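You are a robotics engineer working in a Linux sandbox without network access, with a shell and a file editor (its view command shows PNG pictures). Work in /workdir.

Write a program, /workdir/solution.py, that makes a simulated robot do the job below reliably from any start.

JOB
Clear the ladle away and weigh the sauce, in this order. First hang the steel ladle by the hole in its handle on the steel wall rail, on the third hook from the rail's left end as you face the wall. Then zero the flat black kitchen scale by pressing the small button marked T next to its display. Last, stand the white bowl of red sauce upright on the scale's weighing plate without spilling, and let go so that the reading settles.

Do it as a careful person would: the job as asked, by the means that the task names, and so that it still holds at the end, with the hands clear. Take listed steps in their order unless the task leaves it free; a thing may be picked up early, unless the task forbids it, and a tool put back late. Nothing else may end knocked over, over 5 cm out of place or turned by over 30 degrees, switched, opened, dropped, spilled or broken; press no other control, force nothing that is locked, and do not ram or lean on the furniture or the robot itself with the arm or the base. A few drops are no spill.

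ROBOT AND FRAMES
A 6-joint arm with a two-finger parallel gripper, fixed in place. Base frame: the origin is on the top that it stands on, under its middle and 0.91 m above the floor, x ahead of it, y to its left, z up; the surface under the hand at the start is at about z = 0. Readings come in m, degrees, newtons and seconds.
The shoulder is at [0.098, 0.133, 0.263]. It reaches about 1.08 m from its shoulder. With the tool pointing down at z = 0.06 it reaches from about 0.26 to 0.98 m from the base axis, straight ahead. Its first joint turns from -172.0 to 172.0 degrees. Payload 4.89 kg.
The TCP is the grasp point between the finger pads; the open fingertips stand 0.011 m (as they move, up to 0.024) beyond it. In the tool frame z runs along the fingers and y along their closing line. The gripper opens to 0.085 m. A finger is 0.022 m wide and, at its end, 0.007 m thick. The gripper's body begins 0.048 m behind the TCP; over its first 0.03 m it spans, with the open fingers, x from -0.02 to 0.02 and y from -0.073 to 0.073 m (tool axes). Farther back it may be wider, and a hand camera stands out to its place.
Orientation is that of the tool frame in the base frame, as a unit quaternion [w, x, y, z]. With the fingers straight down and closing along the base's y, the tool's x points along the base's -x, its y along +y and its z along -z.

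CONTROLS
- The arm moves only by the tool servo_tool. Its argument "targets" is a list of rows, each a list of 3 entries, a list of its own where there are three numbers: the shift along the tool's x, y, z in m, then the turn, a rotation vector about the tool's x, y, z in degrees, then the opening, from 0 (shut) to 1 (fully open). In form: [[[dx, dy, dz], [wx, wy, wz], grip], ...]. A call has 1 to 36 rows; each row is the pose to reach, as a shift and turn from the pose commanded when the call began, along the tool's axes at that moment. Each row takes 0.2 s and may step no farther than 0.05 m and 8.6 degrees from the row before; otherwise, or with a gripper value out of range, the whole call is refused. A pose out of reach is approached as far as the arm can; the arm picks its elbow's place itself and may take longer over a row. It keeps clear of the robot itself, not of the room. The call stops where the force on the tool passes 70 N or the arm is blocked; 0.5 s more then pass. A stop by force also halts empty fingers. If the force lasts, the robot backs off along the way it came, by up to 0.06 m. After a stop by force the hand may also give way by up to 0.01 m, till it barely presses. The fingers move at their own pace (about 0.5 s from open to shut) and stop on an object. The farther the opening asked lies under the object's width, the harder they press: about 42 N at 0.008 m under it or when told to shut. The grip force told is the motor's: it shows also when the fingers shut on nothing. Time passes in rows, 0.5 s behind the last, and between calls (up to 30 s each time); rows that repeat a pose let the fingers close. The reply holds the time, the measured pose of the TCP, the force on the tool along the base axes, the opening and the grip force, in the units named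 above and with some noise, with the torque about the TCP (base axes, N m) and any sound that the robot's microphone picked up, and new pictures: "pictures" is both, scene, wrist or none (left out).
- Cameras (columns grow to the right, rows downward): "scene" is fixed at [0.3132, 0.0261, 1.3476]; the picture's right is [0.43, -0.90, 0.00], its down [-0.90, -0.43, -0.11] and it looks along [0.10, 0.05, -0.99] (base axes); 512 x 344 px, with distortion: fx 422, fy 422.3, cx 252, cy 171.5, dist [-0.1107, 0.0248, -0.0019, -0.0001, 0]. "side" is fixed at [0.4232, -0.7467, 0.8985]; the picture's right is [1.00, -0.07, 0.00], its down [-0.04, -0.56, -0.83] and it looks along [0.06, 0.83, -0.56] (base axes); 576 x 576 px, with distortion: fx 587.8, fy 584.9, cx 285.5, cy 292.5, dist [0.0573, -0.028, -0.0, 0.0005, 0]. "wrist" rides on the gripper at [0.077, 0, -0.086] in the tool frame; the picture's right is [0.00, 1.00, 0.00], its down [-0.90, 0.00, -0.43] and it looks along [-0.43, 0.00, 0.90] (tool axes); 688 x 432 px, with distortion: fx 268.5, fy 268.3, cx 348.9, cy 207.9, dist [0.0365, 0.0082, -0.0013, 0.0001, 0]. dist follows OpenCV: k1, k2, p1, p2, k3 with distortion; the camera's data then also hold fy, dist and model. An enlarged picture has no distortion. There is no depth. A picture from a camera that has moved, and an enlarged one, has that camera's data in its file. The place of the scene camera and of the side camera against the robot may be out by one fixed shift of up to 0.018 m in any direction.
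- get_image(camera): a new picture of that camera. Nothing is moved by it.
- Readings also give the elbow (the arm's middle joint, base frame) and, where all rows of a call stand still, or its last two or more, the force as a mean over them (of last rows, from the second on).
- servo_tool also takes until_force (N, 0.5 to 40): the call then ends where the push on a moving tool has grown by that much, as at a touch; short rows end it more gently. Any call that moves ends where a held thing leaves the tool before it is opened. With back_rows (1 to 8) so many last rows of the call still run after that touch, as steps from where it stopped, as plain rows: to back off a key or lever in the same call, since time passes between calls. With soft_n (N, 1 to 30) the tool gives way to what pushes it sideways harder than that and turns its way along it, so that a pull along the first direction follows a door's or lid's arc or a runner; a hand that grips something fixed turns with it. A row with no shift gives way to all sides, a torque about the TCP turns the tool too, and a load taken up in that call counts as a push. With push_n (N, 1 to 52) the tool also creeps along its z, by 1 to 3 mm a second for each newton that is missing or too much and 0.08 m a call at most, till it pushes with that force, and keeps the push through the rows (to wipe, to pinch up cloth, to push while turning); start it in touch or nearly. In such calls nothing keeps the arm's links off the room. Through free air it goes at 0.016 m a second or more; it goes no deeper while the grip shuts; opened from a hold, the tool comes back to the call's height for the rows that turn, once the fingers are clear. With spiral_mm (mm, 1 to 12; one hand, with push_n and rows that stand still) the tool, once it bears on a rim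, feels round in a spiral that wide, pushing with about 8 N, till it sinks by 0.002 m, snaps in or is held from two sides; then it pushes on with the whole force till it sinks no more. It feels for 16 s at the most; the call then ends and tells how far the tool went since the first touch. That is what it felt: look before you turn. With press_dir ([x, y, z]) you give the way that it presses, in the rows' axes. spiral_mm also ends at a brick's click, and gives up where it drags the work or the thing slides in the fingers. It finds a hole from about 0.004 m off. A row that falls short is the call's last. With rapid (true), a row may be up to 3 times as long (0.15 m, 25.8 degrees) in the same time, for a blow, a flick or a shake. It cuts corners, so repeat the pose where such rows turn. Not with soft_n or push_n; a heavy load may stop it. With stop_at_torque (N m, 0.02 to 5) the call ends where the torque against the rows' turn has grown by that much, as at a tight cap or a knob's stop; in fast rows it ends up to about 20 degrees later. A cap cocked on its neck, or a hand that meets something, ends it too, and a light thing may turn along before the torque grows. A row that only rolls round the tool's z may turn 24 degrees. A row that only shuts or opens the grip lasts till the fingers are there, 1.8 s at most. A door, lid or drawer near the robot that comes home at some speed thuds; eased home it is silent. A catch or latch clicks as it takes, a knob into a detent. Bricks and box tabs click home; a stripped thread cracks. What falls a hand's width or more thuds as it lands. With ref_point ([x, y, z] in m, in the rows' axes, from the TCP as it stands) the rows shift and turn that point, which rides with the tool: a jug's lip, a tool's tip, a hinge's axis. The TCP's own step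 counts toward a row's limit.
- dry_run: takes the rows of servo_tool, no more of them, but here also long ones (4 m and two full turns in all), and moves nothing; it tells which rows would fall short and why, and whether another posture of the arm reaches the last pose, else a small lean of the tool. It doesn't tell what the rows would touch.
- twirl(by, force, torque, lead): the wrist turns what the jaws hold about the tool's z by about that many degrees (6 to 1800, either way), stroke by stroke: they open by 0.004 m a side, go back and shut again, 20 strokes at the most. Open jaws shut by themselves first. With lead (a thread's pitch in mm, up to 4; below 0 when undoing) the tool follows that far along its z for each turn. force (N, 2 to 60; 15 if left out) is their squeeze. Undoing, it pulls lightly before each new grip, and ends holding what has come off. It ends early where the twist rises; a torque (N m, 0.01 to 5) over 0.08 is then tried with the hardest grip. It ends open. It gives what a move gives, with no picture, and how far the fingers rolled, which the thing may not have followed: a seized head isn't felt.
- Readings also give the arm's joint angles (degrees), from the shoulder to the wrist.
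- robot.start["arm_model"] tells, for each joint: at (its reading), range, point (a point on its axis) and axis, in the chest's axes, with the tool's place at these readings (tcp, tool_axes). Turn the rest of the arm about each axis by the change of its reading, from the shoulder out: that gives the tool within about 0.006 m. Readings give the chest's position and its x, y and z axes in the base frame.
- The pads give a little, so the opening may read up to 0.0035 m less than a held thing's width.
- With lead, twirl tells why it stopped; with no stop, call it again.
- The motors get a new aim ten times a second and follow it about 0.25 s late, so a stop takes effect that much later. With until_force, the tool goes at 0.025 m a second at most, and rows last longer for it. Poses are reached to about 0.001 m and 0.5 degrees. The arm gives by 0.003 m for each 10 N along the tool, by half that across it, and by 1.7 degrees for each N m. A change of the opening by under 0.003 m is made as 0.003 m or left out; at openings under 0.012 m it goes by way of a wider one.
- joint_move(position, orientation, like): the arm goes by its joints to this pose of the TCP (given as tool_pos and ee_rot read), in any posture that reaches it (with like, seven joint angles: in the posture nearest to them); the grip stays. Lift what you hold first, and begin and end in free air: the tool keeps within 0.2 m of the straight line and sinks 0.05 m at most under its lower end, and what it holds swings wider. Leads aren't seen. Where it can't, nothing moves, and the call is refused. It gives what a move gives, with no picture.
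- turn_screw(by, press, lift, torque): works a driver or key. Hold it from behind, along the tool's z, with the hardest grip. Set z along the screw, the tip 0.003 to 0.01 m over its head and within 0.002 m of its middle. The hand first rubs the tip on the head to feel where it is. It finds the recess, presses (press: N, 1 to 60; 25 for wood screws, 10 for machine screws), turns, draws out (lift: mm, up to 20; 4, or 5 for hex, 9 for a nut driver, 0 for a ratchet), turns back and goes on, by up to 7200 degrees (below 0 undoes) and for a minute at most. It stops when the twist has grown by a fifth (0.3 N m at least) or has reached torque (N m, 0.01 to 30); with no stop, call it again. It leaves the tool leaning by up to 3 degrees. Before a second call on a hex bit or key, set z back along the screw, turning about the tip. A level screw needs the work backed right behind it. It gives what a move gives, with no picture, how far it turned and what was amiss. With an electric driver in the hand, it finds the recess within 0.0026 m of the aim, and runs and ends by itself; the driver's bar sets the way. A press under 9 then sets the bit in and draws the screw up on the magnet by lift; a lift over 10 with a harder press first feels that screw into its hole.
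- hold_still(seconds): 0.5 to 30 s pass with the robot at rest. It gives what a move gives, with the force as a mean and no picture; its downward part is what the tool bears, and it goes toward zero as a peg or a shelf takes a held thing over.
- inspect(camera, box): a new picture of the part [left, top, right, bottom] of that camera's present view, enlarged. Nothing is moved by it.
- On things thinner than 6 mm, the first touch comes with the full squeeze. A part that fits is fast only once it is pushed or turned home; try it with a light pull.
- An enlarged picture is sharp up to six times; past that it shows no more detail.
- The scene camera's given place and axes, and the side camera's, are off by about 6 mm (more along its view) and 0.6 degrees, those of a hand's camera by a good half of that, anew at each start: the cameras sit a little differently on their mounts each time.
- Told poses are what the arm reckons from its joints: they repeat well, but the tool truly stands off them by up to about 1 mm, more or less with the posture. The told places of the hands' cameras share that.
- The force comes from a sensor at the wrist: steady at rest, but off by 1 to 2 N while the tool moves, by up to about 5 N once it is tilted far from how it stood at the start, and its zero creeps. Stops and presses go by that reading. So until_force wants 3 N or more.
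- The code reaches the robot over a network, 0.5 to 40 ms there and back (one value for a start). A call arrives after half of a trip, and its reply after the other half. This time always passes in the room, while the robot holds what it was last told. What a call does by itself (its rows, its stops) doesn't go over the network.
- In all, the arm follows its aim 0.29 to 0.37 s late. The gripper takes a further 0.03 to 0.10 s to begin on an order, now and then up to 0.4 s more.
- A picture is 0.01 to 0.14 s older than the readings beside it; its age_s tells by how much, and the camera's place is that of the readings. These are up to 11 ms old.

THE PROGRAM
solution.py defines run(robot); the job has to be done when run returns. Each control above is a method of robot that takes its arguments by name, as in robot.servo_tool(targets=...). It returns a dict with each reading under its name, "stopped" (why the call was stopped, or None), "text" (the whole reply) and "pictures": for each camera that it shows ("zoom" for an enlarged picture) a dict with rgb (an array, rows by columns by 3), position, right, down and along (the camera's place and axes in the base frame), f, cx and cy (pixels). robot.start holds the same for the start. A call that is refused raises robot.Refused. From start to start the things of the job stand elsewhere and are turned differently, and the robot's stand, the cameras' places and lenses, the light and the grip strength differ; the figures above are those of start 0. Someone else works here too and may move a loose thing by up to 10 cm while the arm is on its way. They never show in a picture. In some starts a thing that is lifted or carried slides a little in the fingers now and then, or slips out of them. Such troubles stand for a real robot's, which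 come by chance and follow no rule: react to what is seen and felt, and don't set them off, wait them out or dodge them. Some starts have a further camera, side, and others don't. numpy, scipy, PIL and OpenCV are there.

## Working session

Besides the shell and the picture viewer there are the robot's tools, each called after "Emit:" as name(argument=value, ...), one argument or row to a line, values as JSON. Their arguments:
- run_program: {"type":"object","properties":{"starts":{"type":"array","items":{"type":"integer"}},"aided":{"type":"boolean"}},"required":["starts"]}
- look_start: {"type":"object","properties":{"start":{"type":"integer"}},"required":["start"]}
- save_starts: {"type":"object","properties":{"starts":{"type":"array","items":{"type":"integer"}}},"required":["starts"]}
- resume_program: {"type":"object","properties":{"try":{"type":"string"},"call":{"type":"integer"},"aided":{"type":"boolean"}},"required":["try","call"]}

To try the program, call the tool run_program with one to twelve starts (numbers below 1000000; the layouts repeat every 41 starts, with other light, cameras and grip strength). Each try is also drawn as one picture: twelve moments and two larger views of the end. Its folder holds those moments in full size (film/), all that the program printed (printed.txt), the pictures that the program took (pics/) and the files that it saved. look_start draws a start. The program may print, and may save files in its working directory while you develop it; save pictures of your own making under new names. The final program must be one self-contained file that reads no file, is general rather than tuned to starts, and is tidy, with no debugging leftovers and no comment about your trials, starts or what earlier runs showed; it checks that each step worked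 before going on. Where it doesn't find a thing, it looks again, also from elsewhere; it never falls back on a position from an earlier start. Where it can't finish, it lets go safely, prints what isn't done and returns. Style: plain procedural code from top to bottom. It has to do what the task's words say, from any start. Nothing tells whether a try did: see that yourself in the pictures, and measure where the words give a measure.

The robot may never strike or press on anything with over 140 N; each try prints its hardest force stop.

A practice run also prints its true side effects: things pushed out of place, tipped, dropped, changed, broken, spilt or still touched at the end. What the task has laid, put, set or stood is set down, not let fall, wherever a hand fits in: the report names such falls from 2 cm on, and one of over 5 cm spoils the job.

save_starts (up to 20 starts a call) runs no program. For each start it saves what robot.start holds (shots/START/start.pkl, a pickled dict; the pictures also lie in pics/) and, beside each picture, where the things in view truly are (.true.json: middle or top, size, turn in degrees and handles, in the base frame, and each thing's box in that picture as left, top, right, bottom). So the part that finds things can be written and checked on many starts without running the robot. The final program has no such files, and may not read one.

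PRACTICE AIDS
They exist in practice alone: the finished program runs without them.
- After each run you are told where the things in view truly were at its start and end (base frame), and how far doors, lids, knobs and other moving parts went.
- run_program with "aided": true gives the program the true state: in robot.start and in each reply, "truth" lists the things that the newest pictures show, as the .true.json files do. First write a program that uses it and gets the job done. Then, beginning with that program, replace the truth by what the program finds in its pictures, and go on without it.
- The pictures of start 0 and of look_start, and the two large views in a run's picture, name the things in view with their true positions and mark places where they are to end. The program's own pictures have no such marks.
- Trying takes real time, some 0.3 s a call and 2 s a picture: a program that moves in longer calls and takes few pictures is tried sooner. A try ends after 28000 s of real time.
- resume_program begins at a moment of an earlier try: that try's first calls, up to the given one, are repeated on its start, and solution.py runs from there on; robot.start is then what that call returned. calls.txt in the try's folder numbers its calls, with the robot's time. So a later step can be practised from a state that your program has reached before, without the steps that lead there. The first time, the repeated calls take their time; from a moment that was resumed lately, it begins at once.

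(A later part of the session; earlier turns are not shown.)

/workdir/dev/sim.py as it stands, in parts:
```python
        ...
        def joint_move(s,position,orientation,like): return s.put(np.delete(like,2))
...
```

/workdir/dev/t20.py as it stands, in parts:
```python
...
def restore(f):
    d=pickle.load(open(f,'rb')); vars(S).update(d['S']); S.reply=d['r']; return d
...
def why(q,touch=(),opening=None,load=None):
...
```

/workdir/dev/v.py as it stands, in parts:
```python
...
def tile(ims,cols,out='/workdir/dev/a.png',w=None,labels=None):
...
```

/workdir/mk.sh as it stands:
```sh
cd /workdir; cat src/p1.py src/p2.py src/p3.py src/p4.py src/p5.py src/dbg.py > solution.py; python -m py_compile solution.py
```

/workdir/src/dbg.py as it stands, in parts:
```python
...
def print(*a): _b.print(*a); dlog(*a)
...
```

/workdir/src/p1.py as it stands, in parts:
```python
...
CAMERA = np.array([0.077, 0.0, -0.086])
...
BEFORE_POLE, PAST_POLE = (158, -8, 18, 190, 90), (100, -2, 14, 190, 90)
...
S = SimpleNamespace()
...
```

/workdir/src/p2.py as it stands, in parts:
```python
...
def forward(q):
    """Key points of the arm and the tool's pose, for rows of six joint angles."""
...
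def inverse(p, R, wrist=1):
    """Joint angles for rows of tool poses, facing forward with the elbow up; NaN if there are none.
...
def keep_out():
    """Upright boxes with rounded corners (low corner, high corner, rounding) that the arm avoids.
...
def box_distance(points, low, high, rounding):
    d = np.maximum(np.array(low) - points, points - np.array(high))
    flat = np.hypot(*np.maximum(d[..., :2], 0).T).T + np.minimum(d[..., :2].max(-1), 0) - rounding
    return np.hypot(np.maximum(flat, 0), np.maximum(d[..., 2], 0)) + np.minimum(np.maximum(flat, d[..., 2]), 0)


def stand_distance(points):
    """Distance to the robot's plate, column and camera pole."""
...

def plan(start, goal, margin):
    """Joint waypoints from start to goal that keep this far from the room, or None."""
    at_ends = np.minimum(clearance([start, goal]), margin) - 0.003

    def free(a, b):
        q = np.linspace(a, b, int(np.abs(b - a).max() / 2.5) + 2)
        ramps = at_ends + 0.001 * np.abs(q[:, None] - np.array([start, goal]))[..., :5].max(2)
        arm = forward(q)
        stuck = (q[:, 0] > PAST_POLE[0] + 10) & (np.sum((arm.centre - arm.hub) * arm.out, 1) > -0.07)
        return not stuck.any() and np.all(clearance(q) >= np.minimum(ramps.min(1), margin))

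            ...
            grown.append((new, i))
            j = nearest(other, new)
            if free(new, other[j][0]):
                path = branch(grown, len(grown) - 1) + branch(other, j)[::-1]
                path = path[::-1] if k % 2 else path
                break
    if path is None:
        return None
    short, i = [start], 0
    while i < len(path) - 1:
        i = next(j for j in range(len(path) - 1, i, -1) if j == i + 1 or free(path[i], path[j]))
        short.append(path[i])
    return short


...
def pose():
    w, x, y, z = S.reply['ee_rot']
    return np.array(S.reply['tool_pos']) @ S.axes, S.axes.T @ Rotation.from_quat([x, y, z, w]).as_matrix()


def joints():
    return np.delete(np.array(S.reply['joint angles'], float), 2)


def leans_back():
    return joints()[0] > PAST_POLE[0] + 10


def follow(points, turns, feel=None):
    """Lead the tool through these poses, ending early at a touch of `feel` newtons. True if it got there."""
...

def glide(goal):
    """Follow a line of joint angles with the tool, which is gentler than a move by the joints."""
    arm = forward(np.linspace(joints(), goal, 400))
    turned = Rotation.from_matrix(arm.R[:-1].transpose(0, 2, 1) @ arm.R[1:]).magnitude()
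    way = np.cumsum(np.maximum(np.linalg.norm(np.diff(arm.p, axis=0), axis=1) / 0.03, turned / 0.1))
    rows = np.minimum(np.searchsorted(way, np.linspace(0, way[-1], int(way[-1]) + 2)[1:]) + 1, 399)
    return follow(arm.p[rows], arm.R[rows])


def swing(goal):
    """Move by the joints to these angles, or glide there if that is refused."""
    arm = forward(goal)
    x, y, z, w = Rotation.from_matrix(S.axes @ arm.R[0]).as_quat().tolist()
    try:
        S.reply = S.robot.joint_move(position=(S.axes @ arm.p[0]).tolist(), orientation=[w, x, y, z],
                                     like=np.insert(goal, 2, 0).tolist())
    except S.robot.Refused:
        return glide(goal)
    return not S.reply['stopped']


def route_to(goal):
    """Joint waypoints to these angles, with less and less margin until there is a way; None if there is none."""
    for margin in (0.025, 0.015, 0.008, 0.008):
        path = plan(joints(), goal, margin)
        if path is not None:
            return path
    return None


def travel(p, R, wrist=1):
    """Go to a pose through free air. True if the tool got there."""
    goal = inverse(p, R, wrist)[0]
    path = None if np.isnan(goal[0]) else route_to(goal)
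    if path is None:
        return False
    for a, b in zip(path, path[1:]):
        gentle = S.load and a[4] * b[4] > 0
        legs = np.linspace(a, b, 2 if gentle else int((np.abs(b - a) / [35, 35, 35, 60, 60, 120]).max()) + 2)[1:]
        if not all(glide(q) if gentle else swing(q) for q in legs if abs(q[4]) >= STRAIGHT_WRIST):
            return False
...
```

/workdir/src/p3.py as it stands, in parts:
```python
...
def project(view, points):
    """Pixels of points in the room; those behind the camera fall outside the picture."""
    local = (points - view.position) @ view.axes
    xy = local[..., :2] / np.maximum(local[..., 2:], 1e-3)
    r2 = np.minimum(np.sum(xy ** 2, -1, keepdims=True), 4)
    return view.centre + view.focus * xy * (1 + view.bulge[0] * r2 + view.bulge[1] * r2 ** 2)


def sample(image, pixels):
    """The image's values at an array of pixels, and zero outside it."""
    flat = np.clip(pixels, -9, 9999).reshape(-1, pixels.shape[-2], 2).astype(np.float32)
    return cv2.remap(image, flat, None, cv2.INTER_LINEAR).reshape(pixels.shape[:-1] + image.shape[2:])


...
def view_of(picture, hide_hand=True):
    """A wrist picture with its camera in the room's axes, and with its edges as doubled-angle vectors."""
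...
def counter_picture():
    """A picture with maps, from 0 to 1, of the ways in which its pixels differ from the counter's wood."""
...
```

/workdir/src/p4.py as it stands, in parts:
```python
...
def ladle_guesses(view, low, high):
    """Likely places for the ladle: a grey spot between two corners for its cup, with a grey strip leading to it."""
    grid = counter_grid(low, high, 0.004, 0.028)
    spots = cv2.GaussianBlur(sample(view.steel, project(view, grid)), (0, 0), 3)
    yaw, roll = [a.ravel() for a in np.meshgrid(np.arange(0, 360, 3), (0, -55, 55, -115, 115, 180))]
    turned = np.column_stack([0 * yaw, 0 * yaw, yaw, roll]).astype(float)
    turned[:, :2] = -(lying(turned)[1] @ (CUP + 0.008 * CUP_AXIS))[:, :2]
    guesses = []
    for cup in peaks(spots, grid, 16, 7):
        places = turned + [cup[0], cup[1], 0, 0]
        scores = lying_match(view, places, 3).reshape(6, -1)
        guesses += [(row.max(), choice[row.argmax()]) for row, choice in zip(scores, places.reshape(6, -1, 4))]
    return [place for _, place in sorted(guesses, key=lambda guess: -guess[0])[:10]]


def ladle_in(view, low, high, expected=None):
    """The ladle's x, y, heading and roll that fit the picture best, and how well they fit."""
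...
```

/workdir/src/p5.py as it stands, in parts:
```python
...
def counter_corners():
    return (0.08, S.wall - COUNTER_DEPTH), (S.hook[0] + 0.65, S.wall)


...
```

Emit:
run_program(
  starts=[33,0,12,2],
  aided=true,
)

```text
start 33: the program ran to its end; ended at 214 s after 106 calls; force stops 2, the hardest at 75 N; side effects: none; picture: runs/024_start33/film.png
truly, at the start (base frame, m): sauce ladle middle [0.458, -0.156, 0.03], turned -8.0 degrees; third utensil rail hook top [0.487, -0.078, 0.515], turned -45.0 degrees; kitchen scale tare button middle [0.387, -0.65, 0.019], slid to -0.0 (shut 0.0, open 0.002); small bowl middle [0.209, -0.288, 0.034], turned -1.0 degrees; kitchen scale pan top [0.421, -0.537, 0.018], turned -45.0 degrees
truly, at the end (base frame, m): sauce ladle middle [0.479, -0.071, 0.42], turned -60.0 degrees; third utensil rail hook top [0.487, -0.078, 0.515], turned -45.0 degrees; kitchen scale tare button middle [0.387, -0.65, 0.019], slid to -0.0 (shut 0.0, open 0.002); small bowl middle [0.423, -0.537, 0.052], turned -28.0 degrees; kitchen scale pan top [0.421, -0.537, 0.018], turned -45.0 degrees; kitchen scale middle [0.409, -0.55, 0.009], turned -45.0 degrees; blender speed dial middle [0.647, -0.484, 0.085], turned to 0.0 degrees (shut 0.0, open 120.0); blender jug middle [0.73, -0.436, 0.253], turned -45.0 degrees; blender drive middle [0.713, -0.419, 0.147], turned to -0.0 degrees (shut 0.0, open 180.0); blender lid middle [0.713, -0.419, 0.362], turned -45.0 degrees; blender middle [0.713, -0.419, 0.075], turned -45.0 degrees; kitchen unit cupboard drawer middle [0.644, -0.68, -0.132], slid to 0.0 (shut 0.0, open 0.475); stand mixer beater middle [0.784, -0.786, 0.131], turned to 0.0 degrees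 (shut 0.0, open 180.0); mixer bowl middle [0.796, -0.799, 0.116], turned -45.0 degrees
truly, parts that move: kitchen scale tare button slides from 0 (shut) to 2 (open) mm: -0 at the start, -0 to 1.5 on the way, -0 at the end; spray bottle trigger turns from 0 (shut) to 20 (open) degrees: -0 at the start, -0 to -0 on the way, -0 at the end; left wall cupboard door turns from 0 (shut) to 108 (open) degrees: 0 at the start, 0 to 0 on the way, 0 at the end; wall cupboard light button slides from 0 (shut) to 2 (open) mm: -0 at the start, -0 to -0 on the way, -0 at the end; blender speed dial turns from 0 (shut) to 120 (open) degrees: 0 at the start, 0 to 0 on the way, 0 at the end; blender drive turns from 0 (shut) to 180 (open) degrees: -0 at the start, -0 to -0 on the way, -0 at the end; top kitchen unit drawer slides from 0 (shut) to 475 (open) mm: 0 at the start, 0 to 0 on the way, 0 at the end; second kitchen unit drawer slides from 0 (shut) to 475 (open) mm: 0 at the start, 0 to 0 on the way, 0 at the end
Done: the ladle hangs on the third hook, the scale was zeroed, and the bowl stands on it.

start 0: the program ran to its end; ended at 218 s after 130 calls; force stops 0; side effects: none; picture: runs/024_start0/film.png
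truly, at the start (base frame, m): sauce ladle middle [0.304, 0.253, 0.03], turned -149.0 degrees; third utensil rail hook top [0.4, 0.289, 0.515], turned 0.0 degrees; kitchen scale tare button middle [0.805, -0.123, 0.019], slid to -0.0 (shut 0.0, open 0.002); small bowl middle [0.344, -0.048, 0.034], turned 156.0 degrees; kitchen scale pan top [0.75, -0.019, 0.018], turned 0.0 degrees; left wall cupboard door middle [0.65, 0.027, 0.969], turned to 0.0 degrees (shut 0.0, open 108.0)
truly, at the end (base frame, m): sauce ladle middle [0.408, 0.293, 0.42], turned 147.0 degrees; third utensil rail hook top [0.4, 0.289, 0.515], turned 0.0 degrees; kitchen scale tare button middle [0.805, -0.123, 0.019], slid to -0.0 (shut 0.0, open 0.002); small bowl middle [0.751, -0.017, 0.052], turned 138.0 degrees; kitchen scale pan top [0.75, -0.019, 0.018], turned 0.0 degrees; blender speed dial middle [0.8, 0.115, 0.085], turned to 0.0 degrees (shut 0.0, open 120.0); blender jug middle [0.825, 0.208, 0.253], turned 0.0 degrees; kitchen scale middle [0.75, -0.037, 0.009], turned 0.0 degrees; blender drive middle [0.8, 0.208, 0.147], turned to -0.0 degrees (shut 0.0, open 180.0); blender lid middle [0.8, 0.208, 0.362], turned 0.0 degrees; blender middle [0.8, 0.208, 0.075], turned 0.0 degrees; stand mixer head middle [1.11, 0.079, 0.286], turned to 0.0 degrees (shut 0.0, open 50.0); mixer bowl middle [1.128, -0.002, 0.116], turned 0.0 degrees; stand mixer middle [1.11, 0.068, 0.112], turned 0.0 degrees
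truly, parts that move: kitchen scale tare button slides from 0 (shut) to 2 (open) mm: -0 at the start, -0 to 1.5 on the way, -0 at the end; left wall cupboard door turns from 0 (shut) to 108 (open) degrees: 0 at the start, 0 to 0 on the way, 0 at the end; blender speed dial turns from 0 (shut) to 120 (open) degrees: 0 at the start, 0 to 0 on the way, 0 at the end; blender drive turns from 0 (shut) to 180 (open) degrees: -0 at the start, -0 to -0 on the way, -0 at the end; stand mixer head turns from 0 (shut) to 50 (open) degrees: 0 at the start, 0 to 0 on the way, 0 at the end
Done: the ladle hangs on the third hook, the scale was zeroed, and the bowl stands on it.

start 12: the program ran to its end; ended at 46 s after 29 calls; force stops 0; side effects: none; picture: runs/024_start12/film.png
truly, at the start (base frame, m): sauce ladle middle [0.251, 0.077, 0.03], turned -73.0 degrees; third utensil rail hook top [0.4, 0.389, 0.515], turned 0.0 degrees; kitchen scale tare button middle [0.741, -0.086, 0.019], slid to -0.0 (shut 0.0, open 0.002); small bowl middle [0.44, 0.06, 0.034], turned -26.0 degrees; kitchen scale pan top [0.686, 0.018, 0.018], turned 0.0 degrees
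truly, at the end (base frame, m): sauce ladle middle [0.336, 0.187, 0.025], turned -82.0 degrees; third utensil rail hook top [0.4, 0.389, 0.515], turned 0.0 degrees; kitchen scale tare button middle [0.741, -0.086, 0.019], slid to -0.0 (shut 0.0, open 0.002); small bowl middle [0.44, 0.06, 0.034], turned -26.0 degrees; kitchen scale pan top [0.686, 0.018, 0.018], turned 0.0 degrees; kitchen scale middle [0.686, 0.0, 0.009], turned 0.0 degrees
truly, parts that move: kitchen scale tare button slides from 0 (shut) to 2 (open) mm: -0 at the start, -0 to -0 on the way, -0 at the end; top kitchen unit drawer slides from 0 (shut) to 475 (open) mm: 0 at the start, 0 to 0 on the way, 0 at the end; spray bottle trigger turns from 0 (shut) to 20 (open) degrees: -0 at the start, -0 to -0 on the way, -0 at the end; blender drive turns from 0 (shut) to 180 (open) degrees: -0 at the start, -0 to -0 on the way, -0 at the end; blender speed dial turns from 0 (shut) to 120 (open) degrees: 0 at the start, 0 to 0 on the way, 0 at the end; second kitchen unit drawer slides from 0 (shut) to 475 (open) mm: 0 at the start, 0 to 0 on the way, 0 at the end
Not done: hanging the ladle, zeroing the scale, weighing the bowl (the camera cannot get near enough).

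start 2: the program ran to its end; ended at 93 s after 62 calls; force stops 8, the hardest at 79 N; side effects: pressed on wally+ with the arm or base; picture: runs/024_start2/film.png
truly, at the start (base frame, m): sauce ladle middle [0.488, 0.091, 0.03], turned 75.0 degrees; third utensil rail hook top [0.4, 0.239, 0.515], turned 0.0 degrees; kitchen scale tare button middle [0.805, -0.175, 0.019], slid to -0.0 (shut 0.0, open 0.002); small bowl middle [0.519, -0.126, 0.034], turned 159.0 degrees; kitchen scale pan top [0.75, -0.071, 0.018], turned 0.0 degrees; left wall cupboard door middle [0.65, -0.023, 0.969], turned to 0.0 degrees (shut 0.0, open 108.0)
truly, at the end (base frame, m): sauce ladle middle [0.389, 0.243, 0.42], turned 24.0 degrees; third utensil rail hook top [0.4, 0.239, 0.515], turned 0.0 degrees; kitchen scale tare button middle [0.805, -0.175, 0.019], slid to -0.0 (shut 0.0, open 0.002); small bowl middle [0.519, -0.126, 0.034], turned 159.0 degrees; kitchen scale pan top [0.75, -0.071, 0.018], turned 0.0 degrees; blender lid middle [0.8, 0.158, 0.362], turned 0.0 degrees
truly, parts that move: kitchen scale tare button slides from 0 (shut) to 2 (open) mm: -0 at the start, -0 to -0 on the way, -0 at the end; left wall cupboard door turns from 0 (shut) to 108 (open) degrees: 0 at the start, 0 to 0 on the way, 0 at the end; blender speed dial turns from 0 (shut) to 120 (open) degrees: 0 at the start, 0 to 0 on the way, 0 at the end; blender drive turns from 0 (shut) to 180 (open) degrees: -0 at the start, -0 to -0 on the way, -0 at the end; top kitchen unit drawer slides from 0 (shut) to 475 (open) mm: 0 at the start, 0 to 0 on the way, 0 at the end; spray bottle trigger turns from 0 (shut) to 20 (open) degrees: -0 at the start, -0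 to -0 on the way, -0 at the end
Not done: hanging the ladle, zeroing the scale, weighing the bowl (the arm cannot get over the counter).
```

```bash
cd /workdir; grep -n "stopped\|STOP\|REFUSED\|force" runs/024_start33/log.txt | cut -c1-220 | head; echo; tail -32 runs/024_start12/log.txt | cut -c1-200; echo; tail -45 runs/024_start2/log.txt | cut -c1-220
```

```text
11:  REFUSED joint_move it found no way there; nothing moved
53:  REFUSED joint_move it found no way there; nothing moved
82:  joint t=150 [0.481 0.094 0.564] [ -94    2    0  120  224  -18 -122] w 0.0848 F [-0.1, 1.7, -4.1] the force on the tool passed its limit at 75 N (the readings are from after the stop); the commanded pose is n 
83:  joint t=151 [0.491 0.072 0.544] [ -95    5    0  122  219  -19 -122] w 0.0851 F [1.0, 2.5, -1.3] the force on the tool passed its limit at 70 N (the readings are from after the stop); the commanded pose is n 
101:  servo t=174 [ 0.734 -0.179  0.043] [-74  49   0  83 131  90  62] w 0.0 F [0.2, 0.2, 2.6] stopped in row 8: the force on the tool changed by as much as was asked; the commanded pose now lies on the ro ['heard: click
125:  servo t=206 [ 0.665 -0.147  0.085] [-80  38   0  95 126  74 156] w 0.0121 F [0.4, 0.8, -4.1] stopped in row 6: the force on the tool changed by as much as was asked; the commanded pose now lies on the ro 

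  joint t=3 [0.33  0.07  0.491] [-32 -11   0  96  34  73  -6] w 0.0852 F [-0.3, -0.8, 0.6]  
  joint t=4 [0.34  0.185 0.486] [-39 -15   0 121   9  40  -6] w 0.0852 F [-2.2, -0.9, 0.2]  
  pic 1 find_hook
  pic 2 find_hook
  servo t=6 [0.34  0.185 0.486] [-39 -15   0 121   9  40  -6] w 0.0852 F [-2.0, -1.0, 0.1]  
  joint t=8 [ 0.503 -0.161  0.385] [-50   8   0  91  64  65  32] w 0.0852 F [-0.5, 0.5, -0.2]  
  pic 3 survey>overview>counter_picture
  servo t=11 [ 0.502 -0.161  0.385] [-50   8   0  91  64  65  32] w 0.0852 F [-1.2, 0.4, -0.3]  
  joint t=14 [0.381 0.007 0.33 ] [-34 -20   0 121  84  77  42] w 0.0852 F [0.0, 0.1, -0.5]  
  joint t=15 [0.255 0.077 0.21 ] [-18 -49   0 152 103  90  52] w 0.0852 F [0.2, -0.2, -0.4]  
  pic 4 find_ladle>look_at>counter_picture
ladle [  0.2426   0.1144 -74.0867   0.3239] 0.6207799806452858
grip room False 0.026299852909107017 -1 0
  servo t=19 [0.254 0.078 0.21 ] [-18 -49   0 152 103  90  53] w 0.0396 F [0.6, -0.6, -0.6]  
  joint t=20 [0.251 0.188 0.244] [-17 -32   0 143  83  65  31] w 0.0396 F [-0.6, -0.8, 0.3]  
  joint t=22 [0.3   0.315 0.336] [-14 -19   0 141  52  18  -8] w 0.0396 F [-2.4, -0.3, -0.2]  
  joint t=24 [0.427 0.283 0.277] [-11  -5   0 140  21 -28 -48] w 0.0396 F [-2.4, 0.1, -0.9]  
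  joint t=25 [0.367 0.158 0.106] [ -7   8   0 138 -10 -75 -87] w 0.0396 F [-0.6, 0.1, -0.7]  
  joint t=27 [0.242 0.115 0.087] [  -7   12    0  141  -27  -90 -113] w 0.0396 F [-0.1, 0.2, -0.4]  
  servo t=30 [0.242 0.114 0.027] [  -6   25    0  142  -14  -90 -112] w 0.0396 F [-0.4, -0.1, -0.4]  
  servo t=31 [0.242 0.114 0.027] [  -6   25    0  142  -14  -90 -112] w 0.0163 F [0.0, 0.0, -0.3]  
  servo t=33 [0.242 0.114 0.08 ] [  -6   14    0  141  -26  -90 -112] w 0.0163 F [-0.1, 0.4, -1.3]  
  servo t=35 [0.31  0.205 0.119] [ -4   2   0 143 -12 -69 -87] w 0.0 F [-0.6, 0.3, -0.5] stopped in row 8: the held thing left the tool; the commanded pose is now the measured one 
  hold_ t=36 [0.309 0.205 0.119] [ -4   2   0 143 -12 -69 -88] w 0.0 F [-0.6, 0.0, -1.0]  
  servo t=38 [0.309 0.205 0.119] [ -4   2   0 143 -12 -69 -88] w 0.0848 F [-1.2, -0.2, -0.6]  
  joint t=40 [0.533 0.208 0.301] [-20   4   0 126  13 -24 -48] w 0.0848 F [-1.9, 0.5, -1.1]  
  joint t=41 [0.551 0.097 0.405] [-35   6   0 108  39  20  -8] w 0.0848 F [-2.1, 0.2, -0.7]  
  joint t=43 [ 0.502 -0.161  0.384] [-50   8   0  91  64  65  31] w 0.0848 F [-0.4, 0.0, 0.4]  
  pic 5 find_ladle>overview>counter_picture
ladle far [   1.1251    0.4535 -177.7973   52.8749] 0.37935700977871717
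  servo t=46 [ 0.502 -0.16   0.384] [-50   8   0  91  64  65  32] w 0.0848 F [-0.6, 0.2, 0.3]  
Not done: hanging the ladle, zeroing the scale, weighing the bowl (the camera cannot get near enough).

  pic 6 hang_ladle
curl [ 0.0534  0.0121  0.0015 18.4651 11.5803] 0.46979217486646035 [ 0.0203 -0.2253 -0.4574]
  servo t=48 [0.456 0.05  0.129] [-26   3   0 146 151  70 -83] w 0.0036 F [0.6, -0.2, -1.0]  
hang room 0.019371223437981606 -1 0
  joint t=51 [0.554 0.065 0.313] [ -39   14    0  150  212   21 -116] w 0.0036 F [3.0, -0.5, -0.5]  
  REFUSED joint_move it found no way there; nothing moved
  servo t=55 [0.376 0.156 0.357] [ -52   24    0  154  268  -29 -149] w 0.0036 F [3.0, -0.8, 0.4]  
  servo t=58 [0.398 0.146 0.493] [ -38    3    0  119  242  -38 -168] w 0.0036 F [1.8, -0.3, 0.2]  
hang room 0.019371223437981606 -1 0
  servo t=59 [0.398 0.176 0.492] [ -34    2    0  119  244  -34 -164] w 0.0036 F [1.6, -0.5, 0.7]  
  hold_ t=60 [0.398 0.176 0.492] [ -34    2    0  119  244  -34 -164] w 0.0036 F [1.3, -0.5, 0.3]  
  pic 7 hang_ladle>bring_to_hook
hook [-0.0003 -0.0005 -0.0014] 0.3717061303565438
curl [ 0.0537  0.0137 -0.0069 23.7458 11.7429] 0.549523262212602 [ 0.0011 -0.053   0.0314]
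hang room 0.011943997624606524 -1 0
  servo t=62 [0.397 0.178 0.489] [ -32    1    0  115  250  -36 -155] w 0.0036 F [1.7, -0.6, 0.0]  
  hold_ t=63 [0.397 0.178 0.489] [ -32    1    0  115  250  -36 -155] w 0.0036 F [2.0, -0.8, 0.4]  
  pic 8 hang_ladle>bring_to_hook
hook [ 0.0001 -0.     -0.0003] 0.32647125985017506
curl [ 0.0536  0.0137 -0.0068 22.7786 11.7865] 0.5414992422527023 [ 0.0002 -0.0446  0.0276]
  servo t=66 [0.397 0.222 0.488] [ -25    2    0  113  257  -30 -145] w 0.0036 F [1.6, -0.6, 0.2]  
  hold_ t=67 [0.397 0.222 0.488] [ -25    2    0  113  257  -30 -145] w 0.0036 F [1.7, -0.7, 0.2]  
  pic 9 hang_ladle>bring_to_hook
hook [ 0.0004 -0.     -0.0005] 0.25274298088896213
curl [ 0.0532  0.0141 -0.0059 22.8778 11.939 ] 0.5223746535486857 [0.0004 0.0001 0.026 ]
  servo t=69 [0.397 0.222 0.467] [ -25    3    0  116  260  -30 -146] w 0.0036 F [0.8, -1.1, 5.6]  
  hold_ t=70 [0.397 0.222 0.467] [ -25    3    0  116  260  -30 -146] w 0.0036 F [0.8, -1.3, 5.1]  
  pic 10 hang_ladle>bring_to_hook
hook [ 0.0002 -0.0003 -0.0004] 0.10634446663582246
curl [ 0.0532  0.014  -0.0058 21.7273 12.3442] 0.364979013516328 [-0.0001 -0.0004  0.0047]
  servo t=72 [0.397 0.222 0.467] [ -25    3    0  116  260  -30 -146] w 0.0338 F [1.9, -0.1, 1.7]  
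  servo t=74 [0.391 0.159 0.494] [ -36    0    0  116  246  -38 -160] w 0.0338 F [2.0, -0.3, 1.6]  
  servo t=76 [0.391 0.159 0.493] [ -36    0    0  116  246  -38 -160] w 0.0853 F [1.8, -0.1, 1.5]  
  joint t=78 [0.375 0.237 0.636] [ -30  -20    0  130  195  -19 -110] w 0.0853 F [2.7, -0.8, 1.4] the force on the tool passed its limit at 70 N (the readings are from after the stop); the commanded pose is n 
  joint t=84 [0.432 0.21  0.574] [-32 -22   0 140 212   7 -84] w 0.0853 F [3.5, -1.0, 1.5] the arm was blocked (upper arm on something outside); the commanded pose is now the measured one 
  joint t=84 [0.433 0.209 0.575] [-32 -22   0 140 211   5 -84] w 0.0853 F [1.3, -2.7, 1.1] the force on the tool passed its limit at 72 N (the readings are from after the stop); the commanded pose is n 
  hold_ t=86 [0.432 0.209 0.575] [-32 -22   0 140 211   5 -83] w 0.0853 F [0.9, -1.4, 1.4]  
  servo t=87 [0.432 0.209 0.575] [-32 -22   0 140 211   5 -83] w 0.0853 F [1.0, -1.5, 1.3]  
  joint t=88 [0.432 0.208 0.577] [-33 -22   0 139 210   4 -84] w 0.0857 F [1.5, -2.3, 0.6] the force on the tool passed its limit at 75 N (the readings are from after the stop); the commanded pose is n 
  joint t=89 [0.43  0.206 0.572] [-33 -21   0 140 215   4 -76] w 0.0857 F [0.6, -3.2, 1.7] the force on the tool passed its limit at 73 N (the readings are from after the stop); the commanded pose is n 
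  joint t=90 [0.431 0.205 0.576] [-34 -20   0 139 215   2 -74] w 0.0864 F [-1.8, -3.2, 1.8] the force on the tool passed its limit at 79 N (the readings are from after the stop); the commanded pose is n 
  joint t=91 [0.431 0.203 0.578] [-34 -20   0 138 215   2 -72] w 0.086 F [-3.3, -4.5, 1.7] the force on the tool passed its limit at 73 N (the readings are from after the stop); the commanded pose is n 
  joint t=92 [0.431 0.205 0.58 ] [-33 -19   0 137 219   2 -66] w 0.085 F [-9.8, -8.3, 3.4] the force on the tool passed its limit at 76 N (the readings are from after the stop); the commanded pose is n 
  joint t=93 [0.431 0.204 0.58 ] [-34 -19   0 137 222   3 -62] w 0.085 F [-7.6, -6.8, 2.4] the force on the tool passed its limit at 72 N (the readings are from after the stop); the commanded pose is n 
Not done: hanging the ladle, zeroing the scale, weighing the bowl (the arm cannot get over the counter).
```

```bash
cd /workdir; grep -n "joint_move" runs/024_start2/calls.txt | tail -12 | cut -c1-330; echo; sed -n 76,90p runs/024_start33/log.txt | cut -c1-150;  grep -n "joint_move" runs/024_start33/calls.txt | tail -16 | head -8| cut -c1-330
```

```text
24:24 35.2 s joint_move
27:27 39.5 s joint_move
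33:33 50.7 s joint_move
51:51 78.4 s joint_move
52:52 83.5 s joint_move
53:53 84.5 s joint_move
56:56 87.7 s joint_move
57:57 88.8 s joint_move
58:58 89.8 s joint_move
59:59 90.9 s joint_move
60:60 91.9 s joint_move
61:61 92.9 s joint_move

hook [ 0.0014  0.0013 -0.0012] 0.16576257384002777
curl [ 0.0565  0.0136 -0.0058 18.1749 12.3608] 0.47649802221297555 [-0.0002 -0.0023  0.0057]
  servo t=142 [0.395 0.274 0.465] [ -68    6    0  114  262  -27 -146] w 0.034 F [2.3, 1.2, -0.2]  
  servo t=144 [0.389 0.21  0.49 ] [ -79    3    0  116  248  -35 -160] w 0.034 F [2.5, 1.3, -0.6]  
  servo t=146 [0.389 0.21  0.489] [ -79    3    0  116  248  -35 -160] w 0.0851 F [2.4, 1.3, -0.7]  
  joint t=148 [0.404 0.029 0.446] [-104    7    0  112  254  -46 -142] w 0.0851 F [1.7, 1.4, -0.4]  
  joint t=150 [0.481 0.094 0.564] [ -94    2    0  120  224  -18 -122] w 0.0848 F [-0.1, 1.7, -4.1] the force on the tool passed its limit at 75 N (th
  joint t=151 [0.491 0.072 0.544] [ -95    5    0  122  219  -19 -122] w 0.0851 F [1.0, 2.5, -1.3] the force on the tool passed its limit at 70 N (the
  joint t=152 [0.487 0.084 0.514] [ -86   21    0  119  205  -39 -106] w 0.0851 F [2.3, 2.6, -0.6]  
  joint t=154 [ 0.67  -0.059  0.471] [-90  21   0 112 153 -11 -77] w 0.0851 F [0.5, 3.4, -1.8]  
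  joint t=156 [ 0.666 -0.119  0.328] [-95  20   0 105 102  17 -48] w 0.0851 F [0.9, 2.3, -1.6]  
  joint t=158 [ 0.509 -0.072  0.321] [-99  20   0  98  50  45 -19] w 0.0851 F [2.5, 1.6, -1.1]  
  joint t=159 [0.437 0.072 0.416] [-91  10   0 105  25  46   0] w 0.0851 F [3.1, 1.6, -0.7]  
  hold_ t=161 [0.437 0.072 0.416] [-91  10   0 105  25  46   0] w 0.0851 F [3.0, 1.5, -0.9]  
  pic 11 hang_ladle>ladle_hangs
39:39 106.2 s joint_move
63:63 148.0 s joint_move
64:64 150.0 s joint_move
65:65 151.2 s joint_move
66:66 152.5 s joint_move
67:67 154.3 s joint_move
68:68 156.1 s joint_move
69:69 157.9 s joint_move
```

View /workdir/runs/024_start2/film.png

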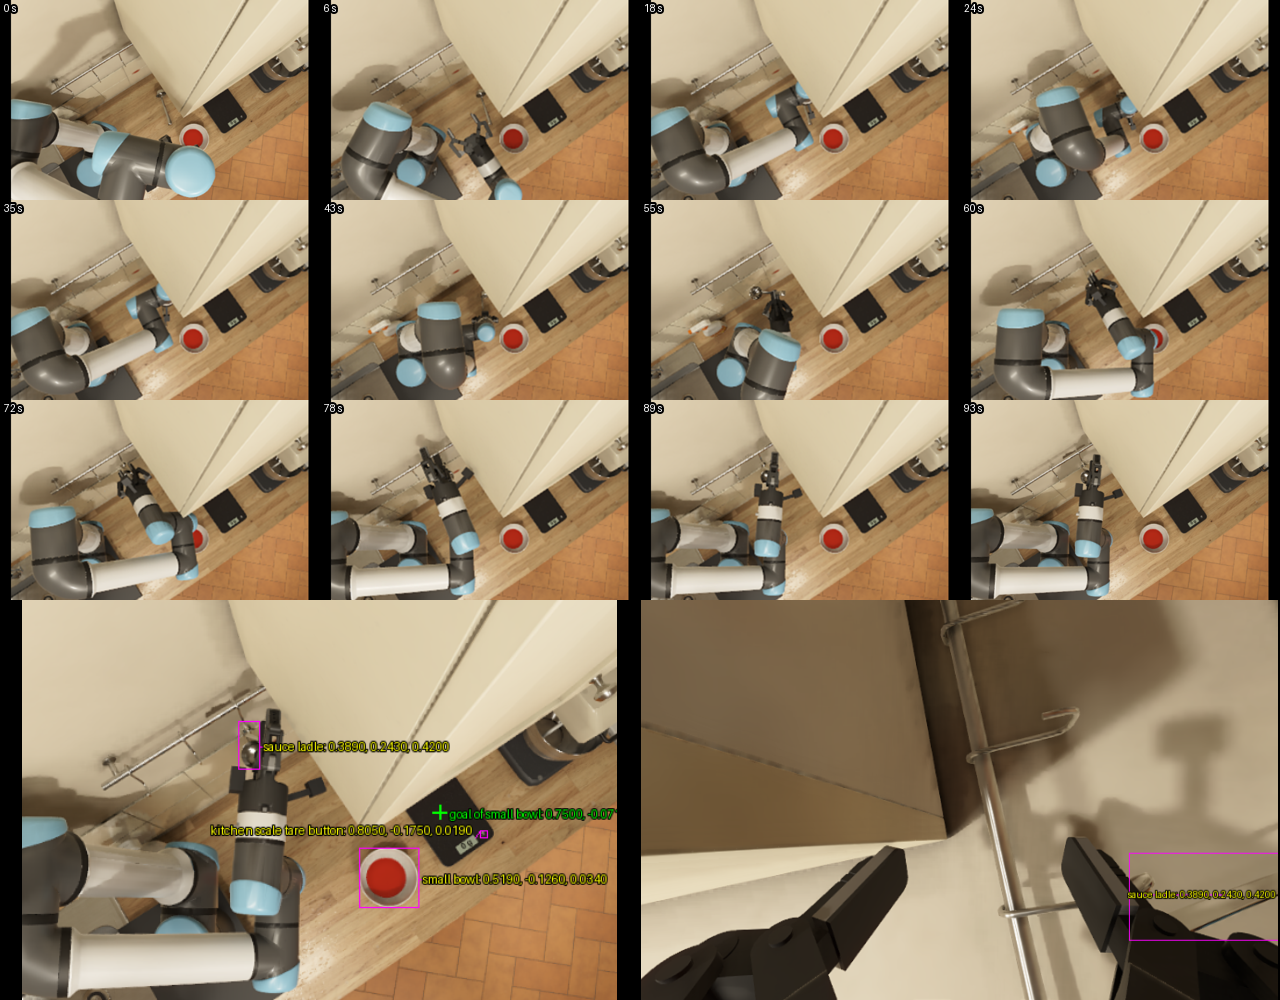

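```bash
cd /workdir/dev; cat > t29.py <<'E'
from t20 import *
d=restore('/workdir/runs/024_start2/v10.pkl'); S.load=[]; S.reply['width']=0.085
S.loose['ladle'] = S.hook - (0.05, 0.035, 0.21), S.hook + (0.05, 0.035, 0), 0
print(S.hook,S.wall)
for q in [(-36,0,116,246,-38,-160),(-30,-20,130,195,-19,-110),(-32,-22,140,212,7,-84),(-34,-19,137,222,3,-62)]:
    q=np.array(q,float); a=forward(q); print(q,why(q),a.p[0].round(3),(a.p[0]+a.R[0]@CAMERA).round(3))
d=restore('/workdir/runs/024_start33/v10.pkl'); S.load=[]; S.reply['width']=0.085
print(S.hook,S.wall)
for q in [(-104,7,112,254,-46,-142),(-94,2,120,224,-18,-122),(-95,5,122,219,-19,-122)]:
    q=np.array(q,float); a=forward(q); print(q,why(q),a.p[0].round(3),(a.p[0]+a.R[0]@CAMERA).round(3))
E
python t29.py; sed -n 1,3p /workdir/runs/024_start2/calls.txt; ls /workdir/runs/024_start2/
```

```text
[0.3998 0.2386 0.5153] 0.3001810330787872
[ -36.    0.  116.  246.  -38. -160.] 0.019 ladle/finger [0.392 0.16  0.497] [0.369 0.113 0.6  ]
[ -30.  -20.  130.  195.  -19. -110.] -0.047 bracket/elbow [0.374 0.238 0.635] [0.43  0.138 0.653]
[-32. -22. 140. 212.   7. -84.] -0.055 bracket/elbow [0.436 0.206 0.575] [0.442 0.091 0.571]
[-34. -19. 137. 222.   3. -62.] -0.041 bracket/elbow [0.432 0.202 0.581] [0.441 0.088 0.561]
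[0.3969 0.2919 0.5159] 0.35283185279013257
[-104.    7.  112.  254.  -46. -142.] 0.035 stand/forearm [0.405 0.029 0.442] [ 0.395 -0.005  0.552]
[ -94.    2.  120.  224.  -18. -122.] -0.014 cupboard/finger [0.483 0.094 0.562] [ 0.488 -0.005  0.621]
[ -95.    5.  122.  219.  -19. -122.] -0.013 cupboard/hand [0.492 0.075 0.548] [ 0.504 -0.031  0.592]
1 1.4 s servo_tool
2 2.7 s joint_move
3 4.0 s joint_move
calls.txt
film
film.png
log.txt
pics
printed.txt
solution.py
v01.pkl
v02.pkl
v03.pkl
v04.pkl
v05.pkl
v06.pkl
v07.pkl
v08.pkl
v09.pkl
v10.pkl
```

```bash
cd /workdir/dev; python v.py 2 ../runs/024_start12/v03.pkl ../runs/024_start12/v05.pkl; cat v.py | head -30
```

```text
import sys,pickle,cv2,numpy as np,glob,json,os
from PIL import Image
np.set_printoptions(precision=4,suppress=True,linewidth=200)
def lv(f):
    d=pickle.load(open(f,'rb')); d['pic']['rgb']=cv2.imdecode(d['pic']['rgb'],1); return d
def tile(ims,cols,out='/workdir/dev/a.png',w=None,labels=None):
    ims=[np.ascontiguousarray(i) for i in ims]
    if w: ims=[cv2.resize(i,(w,int(i.shape[0]*w/i.shape[1])),interpolation=cv2.INTER_AREA) for i in ims]
    H=max(i.shape[0] for i in ims);W=max(i.shape[1] for i in ims)
    M=np.zeros((H*((len(ims)+cols-1)//cols),W*cols,3),np.uint8)
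    for k,i in enumerate(ims):
        if labels: cv2.putText(i,str(labels[k]),(3,13),0,0.45,(0,255,0))
        M[(k//cols)*H:(k//cols)*H+i.shape[0],(k%cols)*W:(k%cols)*W+i.shape[1]]=i
    Image.fromarray(M).save(out)
if __name__=='__main__':
    cols=int(sys.argv[1]); fs=sys.argv[2:]
    tile([lv(f)['pic']['rgb'] for f in fs],cols,w=min(688,1400//cols),labels=[f[-22:-4] for f in fs])
```

View /workdir/dev/a.png

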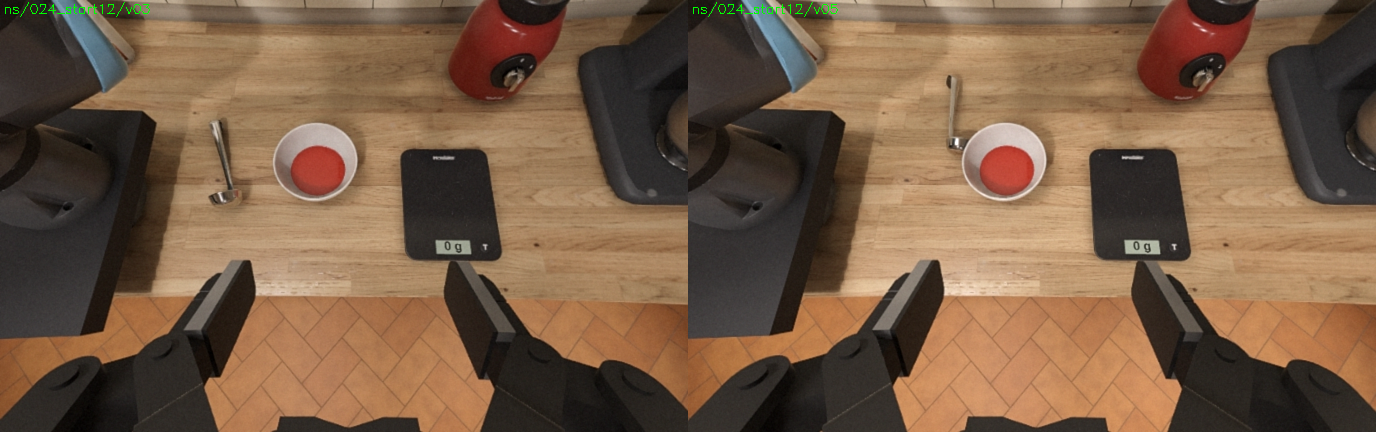

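```bash
cd /workdir; python - <<'E'
s=open('src/p2.py').read()
s=s.replace('''def plan(start, goal, margin):''','''def legs(a, b):
    """Joint waypoints from a to b; where the wrist passes through its straight posture, it alone moves."""
    if a[4] * b[4] > 0:
        return [a, b]
    middle, bend = a + (b - a) * a[4] / (a[4] - b[4]), np.sign(a[4]) * 15 * np.eye(6)[4]
    return [a, middle + bend, middle - bend, b]


def plan(start, goal, margin):''')
s=s.replace('''        q = np.linspace(a, b, int(np.abs(b - a).max() / 2.5) + 2)
''','''        stops = legs(a, b)
        q = np.vstack([np.linspace(c, d, int(np.abs(d - c).max() / 2.5) + 2) for c, d in zip(stops, stops[1:])])
''')
s=s.replace('''    short, i = [start], 0
    while i < len(path) - 1:
        i = next(j for j in range(len(path) - 1, i, -1) if j == i + 1 or free(path[i], path[j]))
        short.append(path[i])
    return short
''','''    short, i = [], 0
    while i < len(path) - 1:
        j = next(j for j in range(len(path) - 1, i, -1) if j == i + 1 or free(path[i], path[j]))
        short, i = short + legs(path[i], path[j])[1:], j
    return short
''')
a=s.index('def glide(goal)')
s=s[:a]+'''def glide(goal):
    """Follow a line of joint angles with the tool. True if it got there."""
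    q = np.linspace(joints(), goal, 400)
    arm = forward(q)
    turned = Rotation.from_matrix(arm.R[:-1].transpose(0, 2, 1) @ arm.R[1:]).magnitude()
    steps = np.maximum(np.linalg.norm(np.diff(arm.p, axis=0), axis=1) / 0.035, turned / 0.115)
    way = np.cumsum(np.maximum(steps, np.abs(q[1] - q[0]).max() / 9))
    rows = np.minimum(np.searchsorted(way, np.linspace(0, way[-1], int(way[-1]) + 2)[1:]) + 1, 399)
    return follow(arm.p[rows], arm.R[rows])


def swing(goal):
    """Move by the joints, which takes the wrist through its straight posture. True if it got there."""
    arm = forward(goal)
    x, y, z, w = Rotation.from_matrix(S.axes @ arm.R[0]).as_quat().tolist()
    try:
        S.reply = S.robot.joint_move(position=(S.axes @ arm.p[0]).tolist(), orientation=[w, x, y, z],
                                     like=np.insert(goal, 2, 0).tolist())
    except S.robot.Refused:
        return False
    return not S.reply['stopped']


def go_to(goal):
    """Go to these joint angles through free air, with less and less margin until there is a way. True if it got there."""
    for margin in (0.025, 0.015, 0.008, 0.008):
        path = plan(joints(), goal, margin)
        if path is not None:
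            return all(glide(q) if q[4] * joints()[4] > 0 else swing(q) for q in path)
    return False


def travel(p, R, wrist=1):
    """Go to a pose through free air. True if the tool got there."""
    goal = inverse(p, R, wrist)[0]
    return not np.isnan(goal[0]) and go_to(goal) and np.linalg.norm(pose()[0] - p) < 0.01


def face_forward():
    """An arm that leans over backwards can turn round only when upright, between its column and the camera pole."""
    for _ in range(3):
        if leans_back() and go_to(np.append(BEFORE_POLE, joints()[5])):
            glide(np.append((150, *PAST_POLE[1:]), joints()[5]))
            glide(np.append(PAST_POLE, joints()[5]))
'''
open('src/p2.py','w').write(s)

s=open('src/p4.py').read()
s=s.replace('''    spots = cv2.GaussianBlur(sample(view.steel, project(view, grid)), (0, 0), 3)
''','''    taken = [box_distance(grid, *box) < 0 for name, box in keep_out().items() if name in ('wall', 'blender', 'mixer', 'bowl')]
    in_the_open = ~np.any(taken, 0) & (stand_distance(grid) > 0)
    spots = cv2.GaussianBlur(sample(view.steel, project(view, grid)) * in_the_open, (0, 0), 3)
''')
open('src/p4.py','w').write(s)
E
cd dev; cat > t30.py <<'E'
from t20 import *
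import h,sys
for f in sys.argv[1:]:
    d=restore(f); d['pic']['rgb']=cv2.imdecode(d['pic']['rgb'],1)
    h.picture=lambda **k: view_of(d['pic'])
    v=counter_picture(); print(ladle_in(v,*counter_corners()))
    tile([v.rgb.astype(np.uint8),np.dstack([v.steel*255]*3).astype(np.uint8)],2)
E
python t30.py ../runs/024_start12/v03.pkl ../runs/024_start12/v05.pkl
```

```text
(array([  0.2442,   0.1202, -70.617 , 141.5697]), np.float64(0.5513182992847422))
(array([  0.3207,   0.229 , -82.5555, -49.7574]), np.float64(0.44073910613064576))
```

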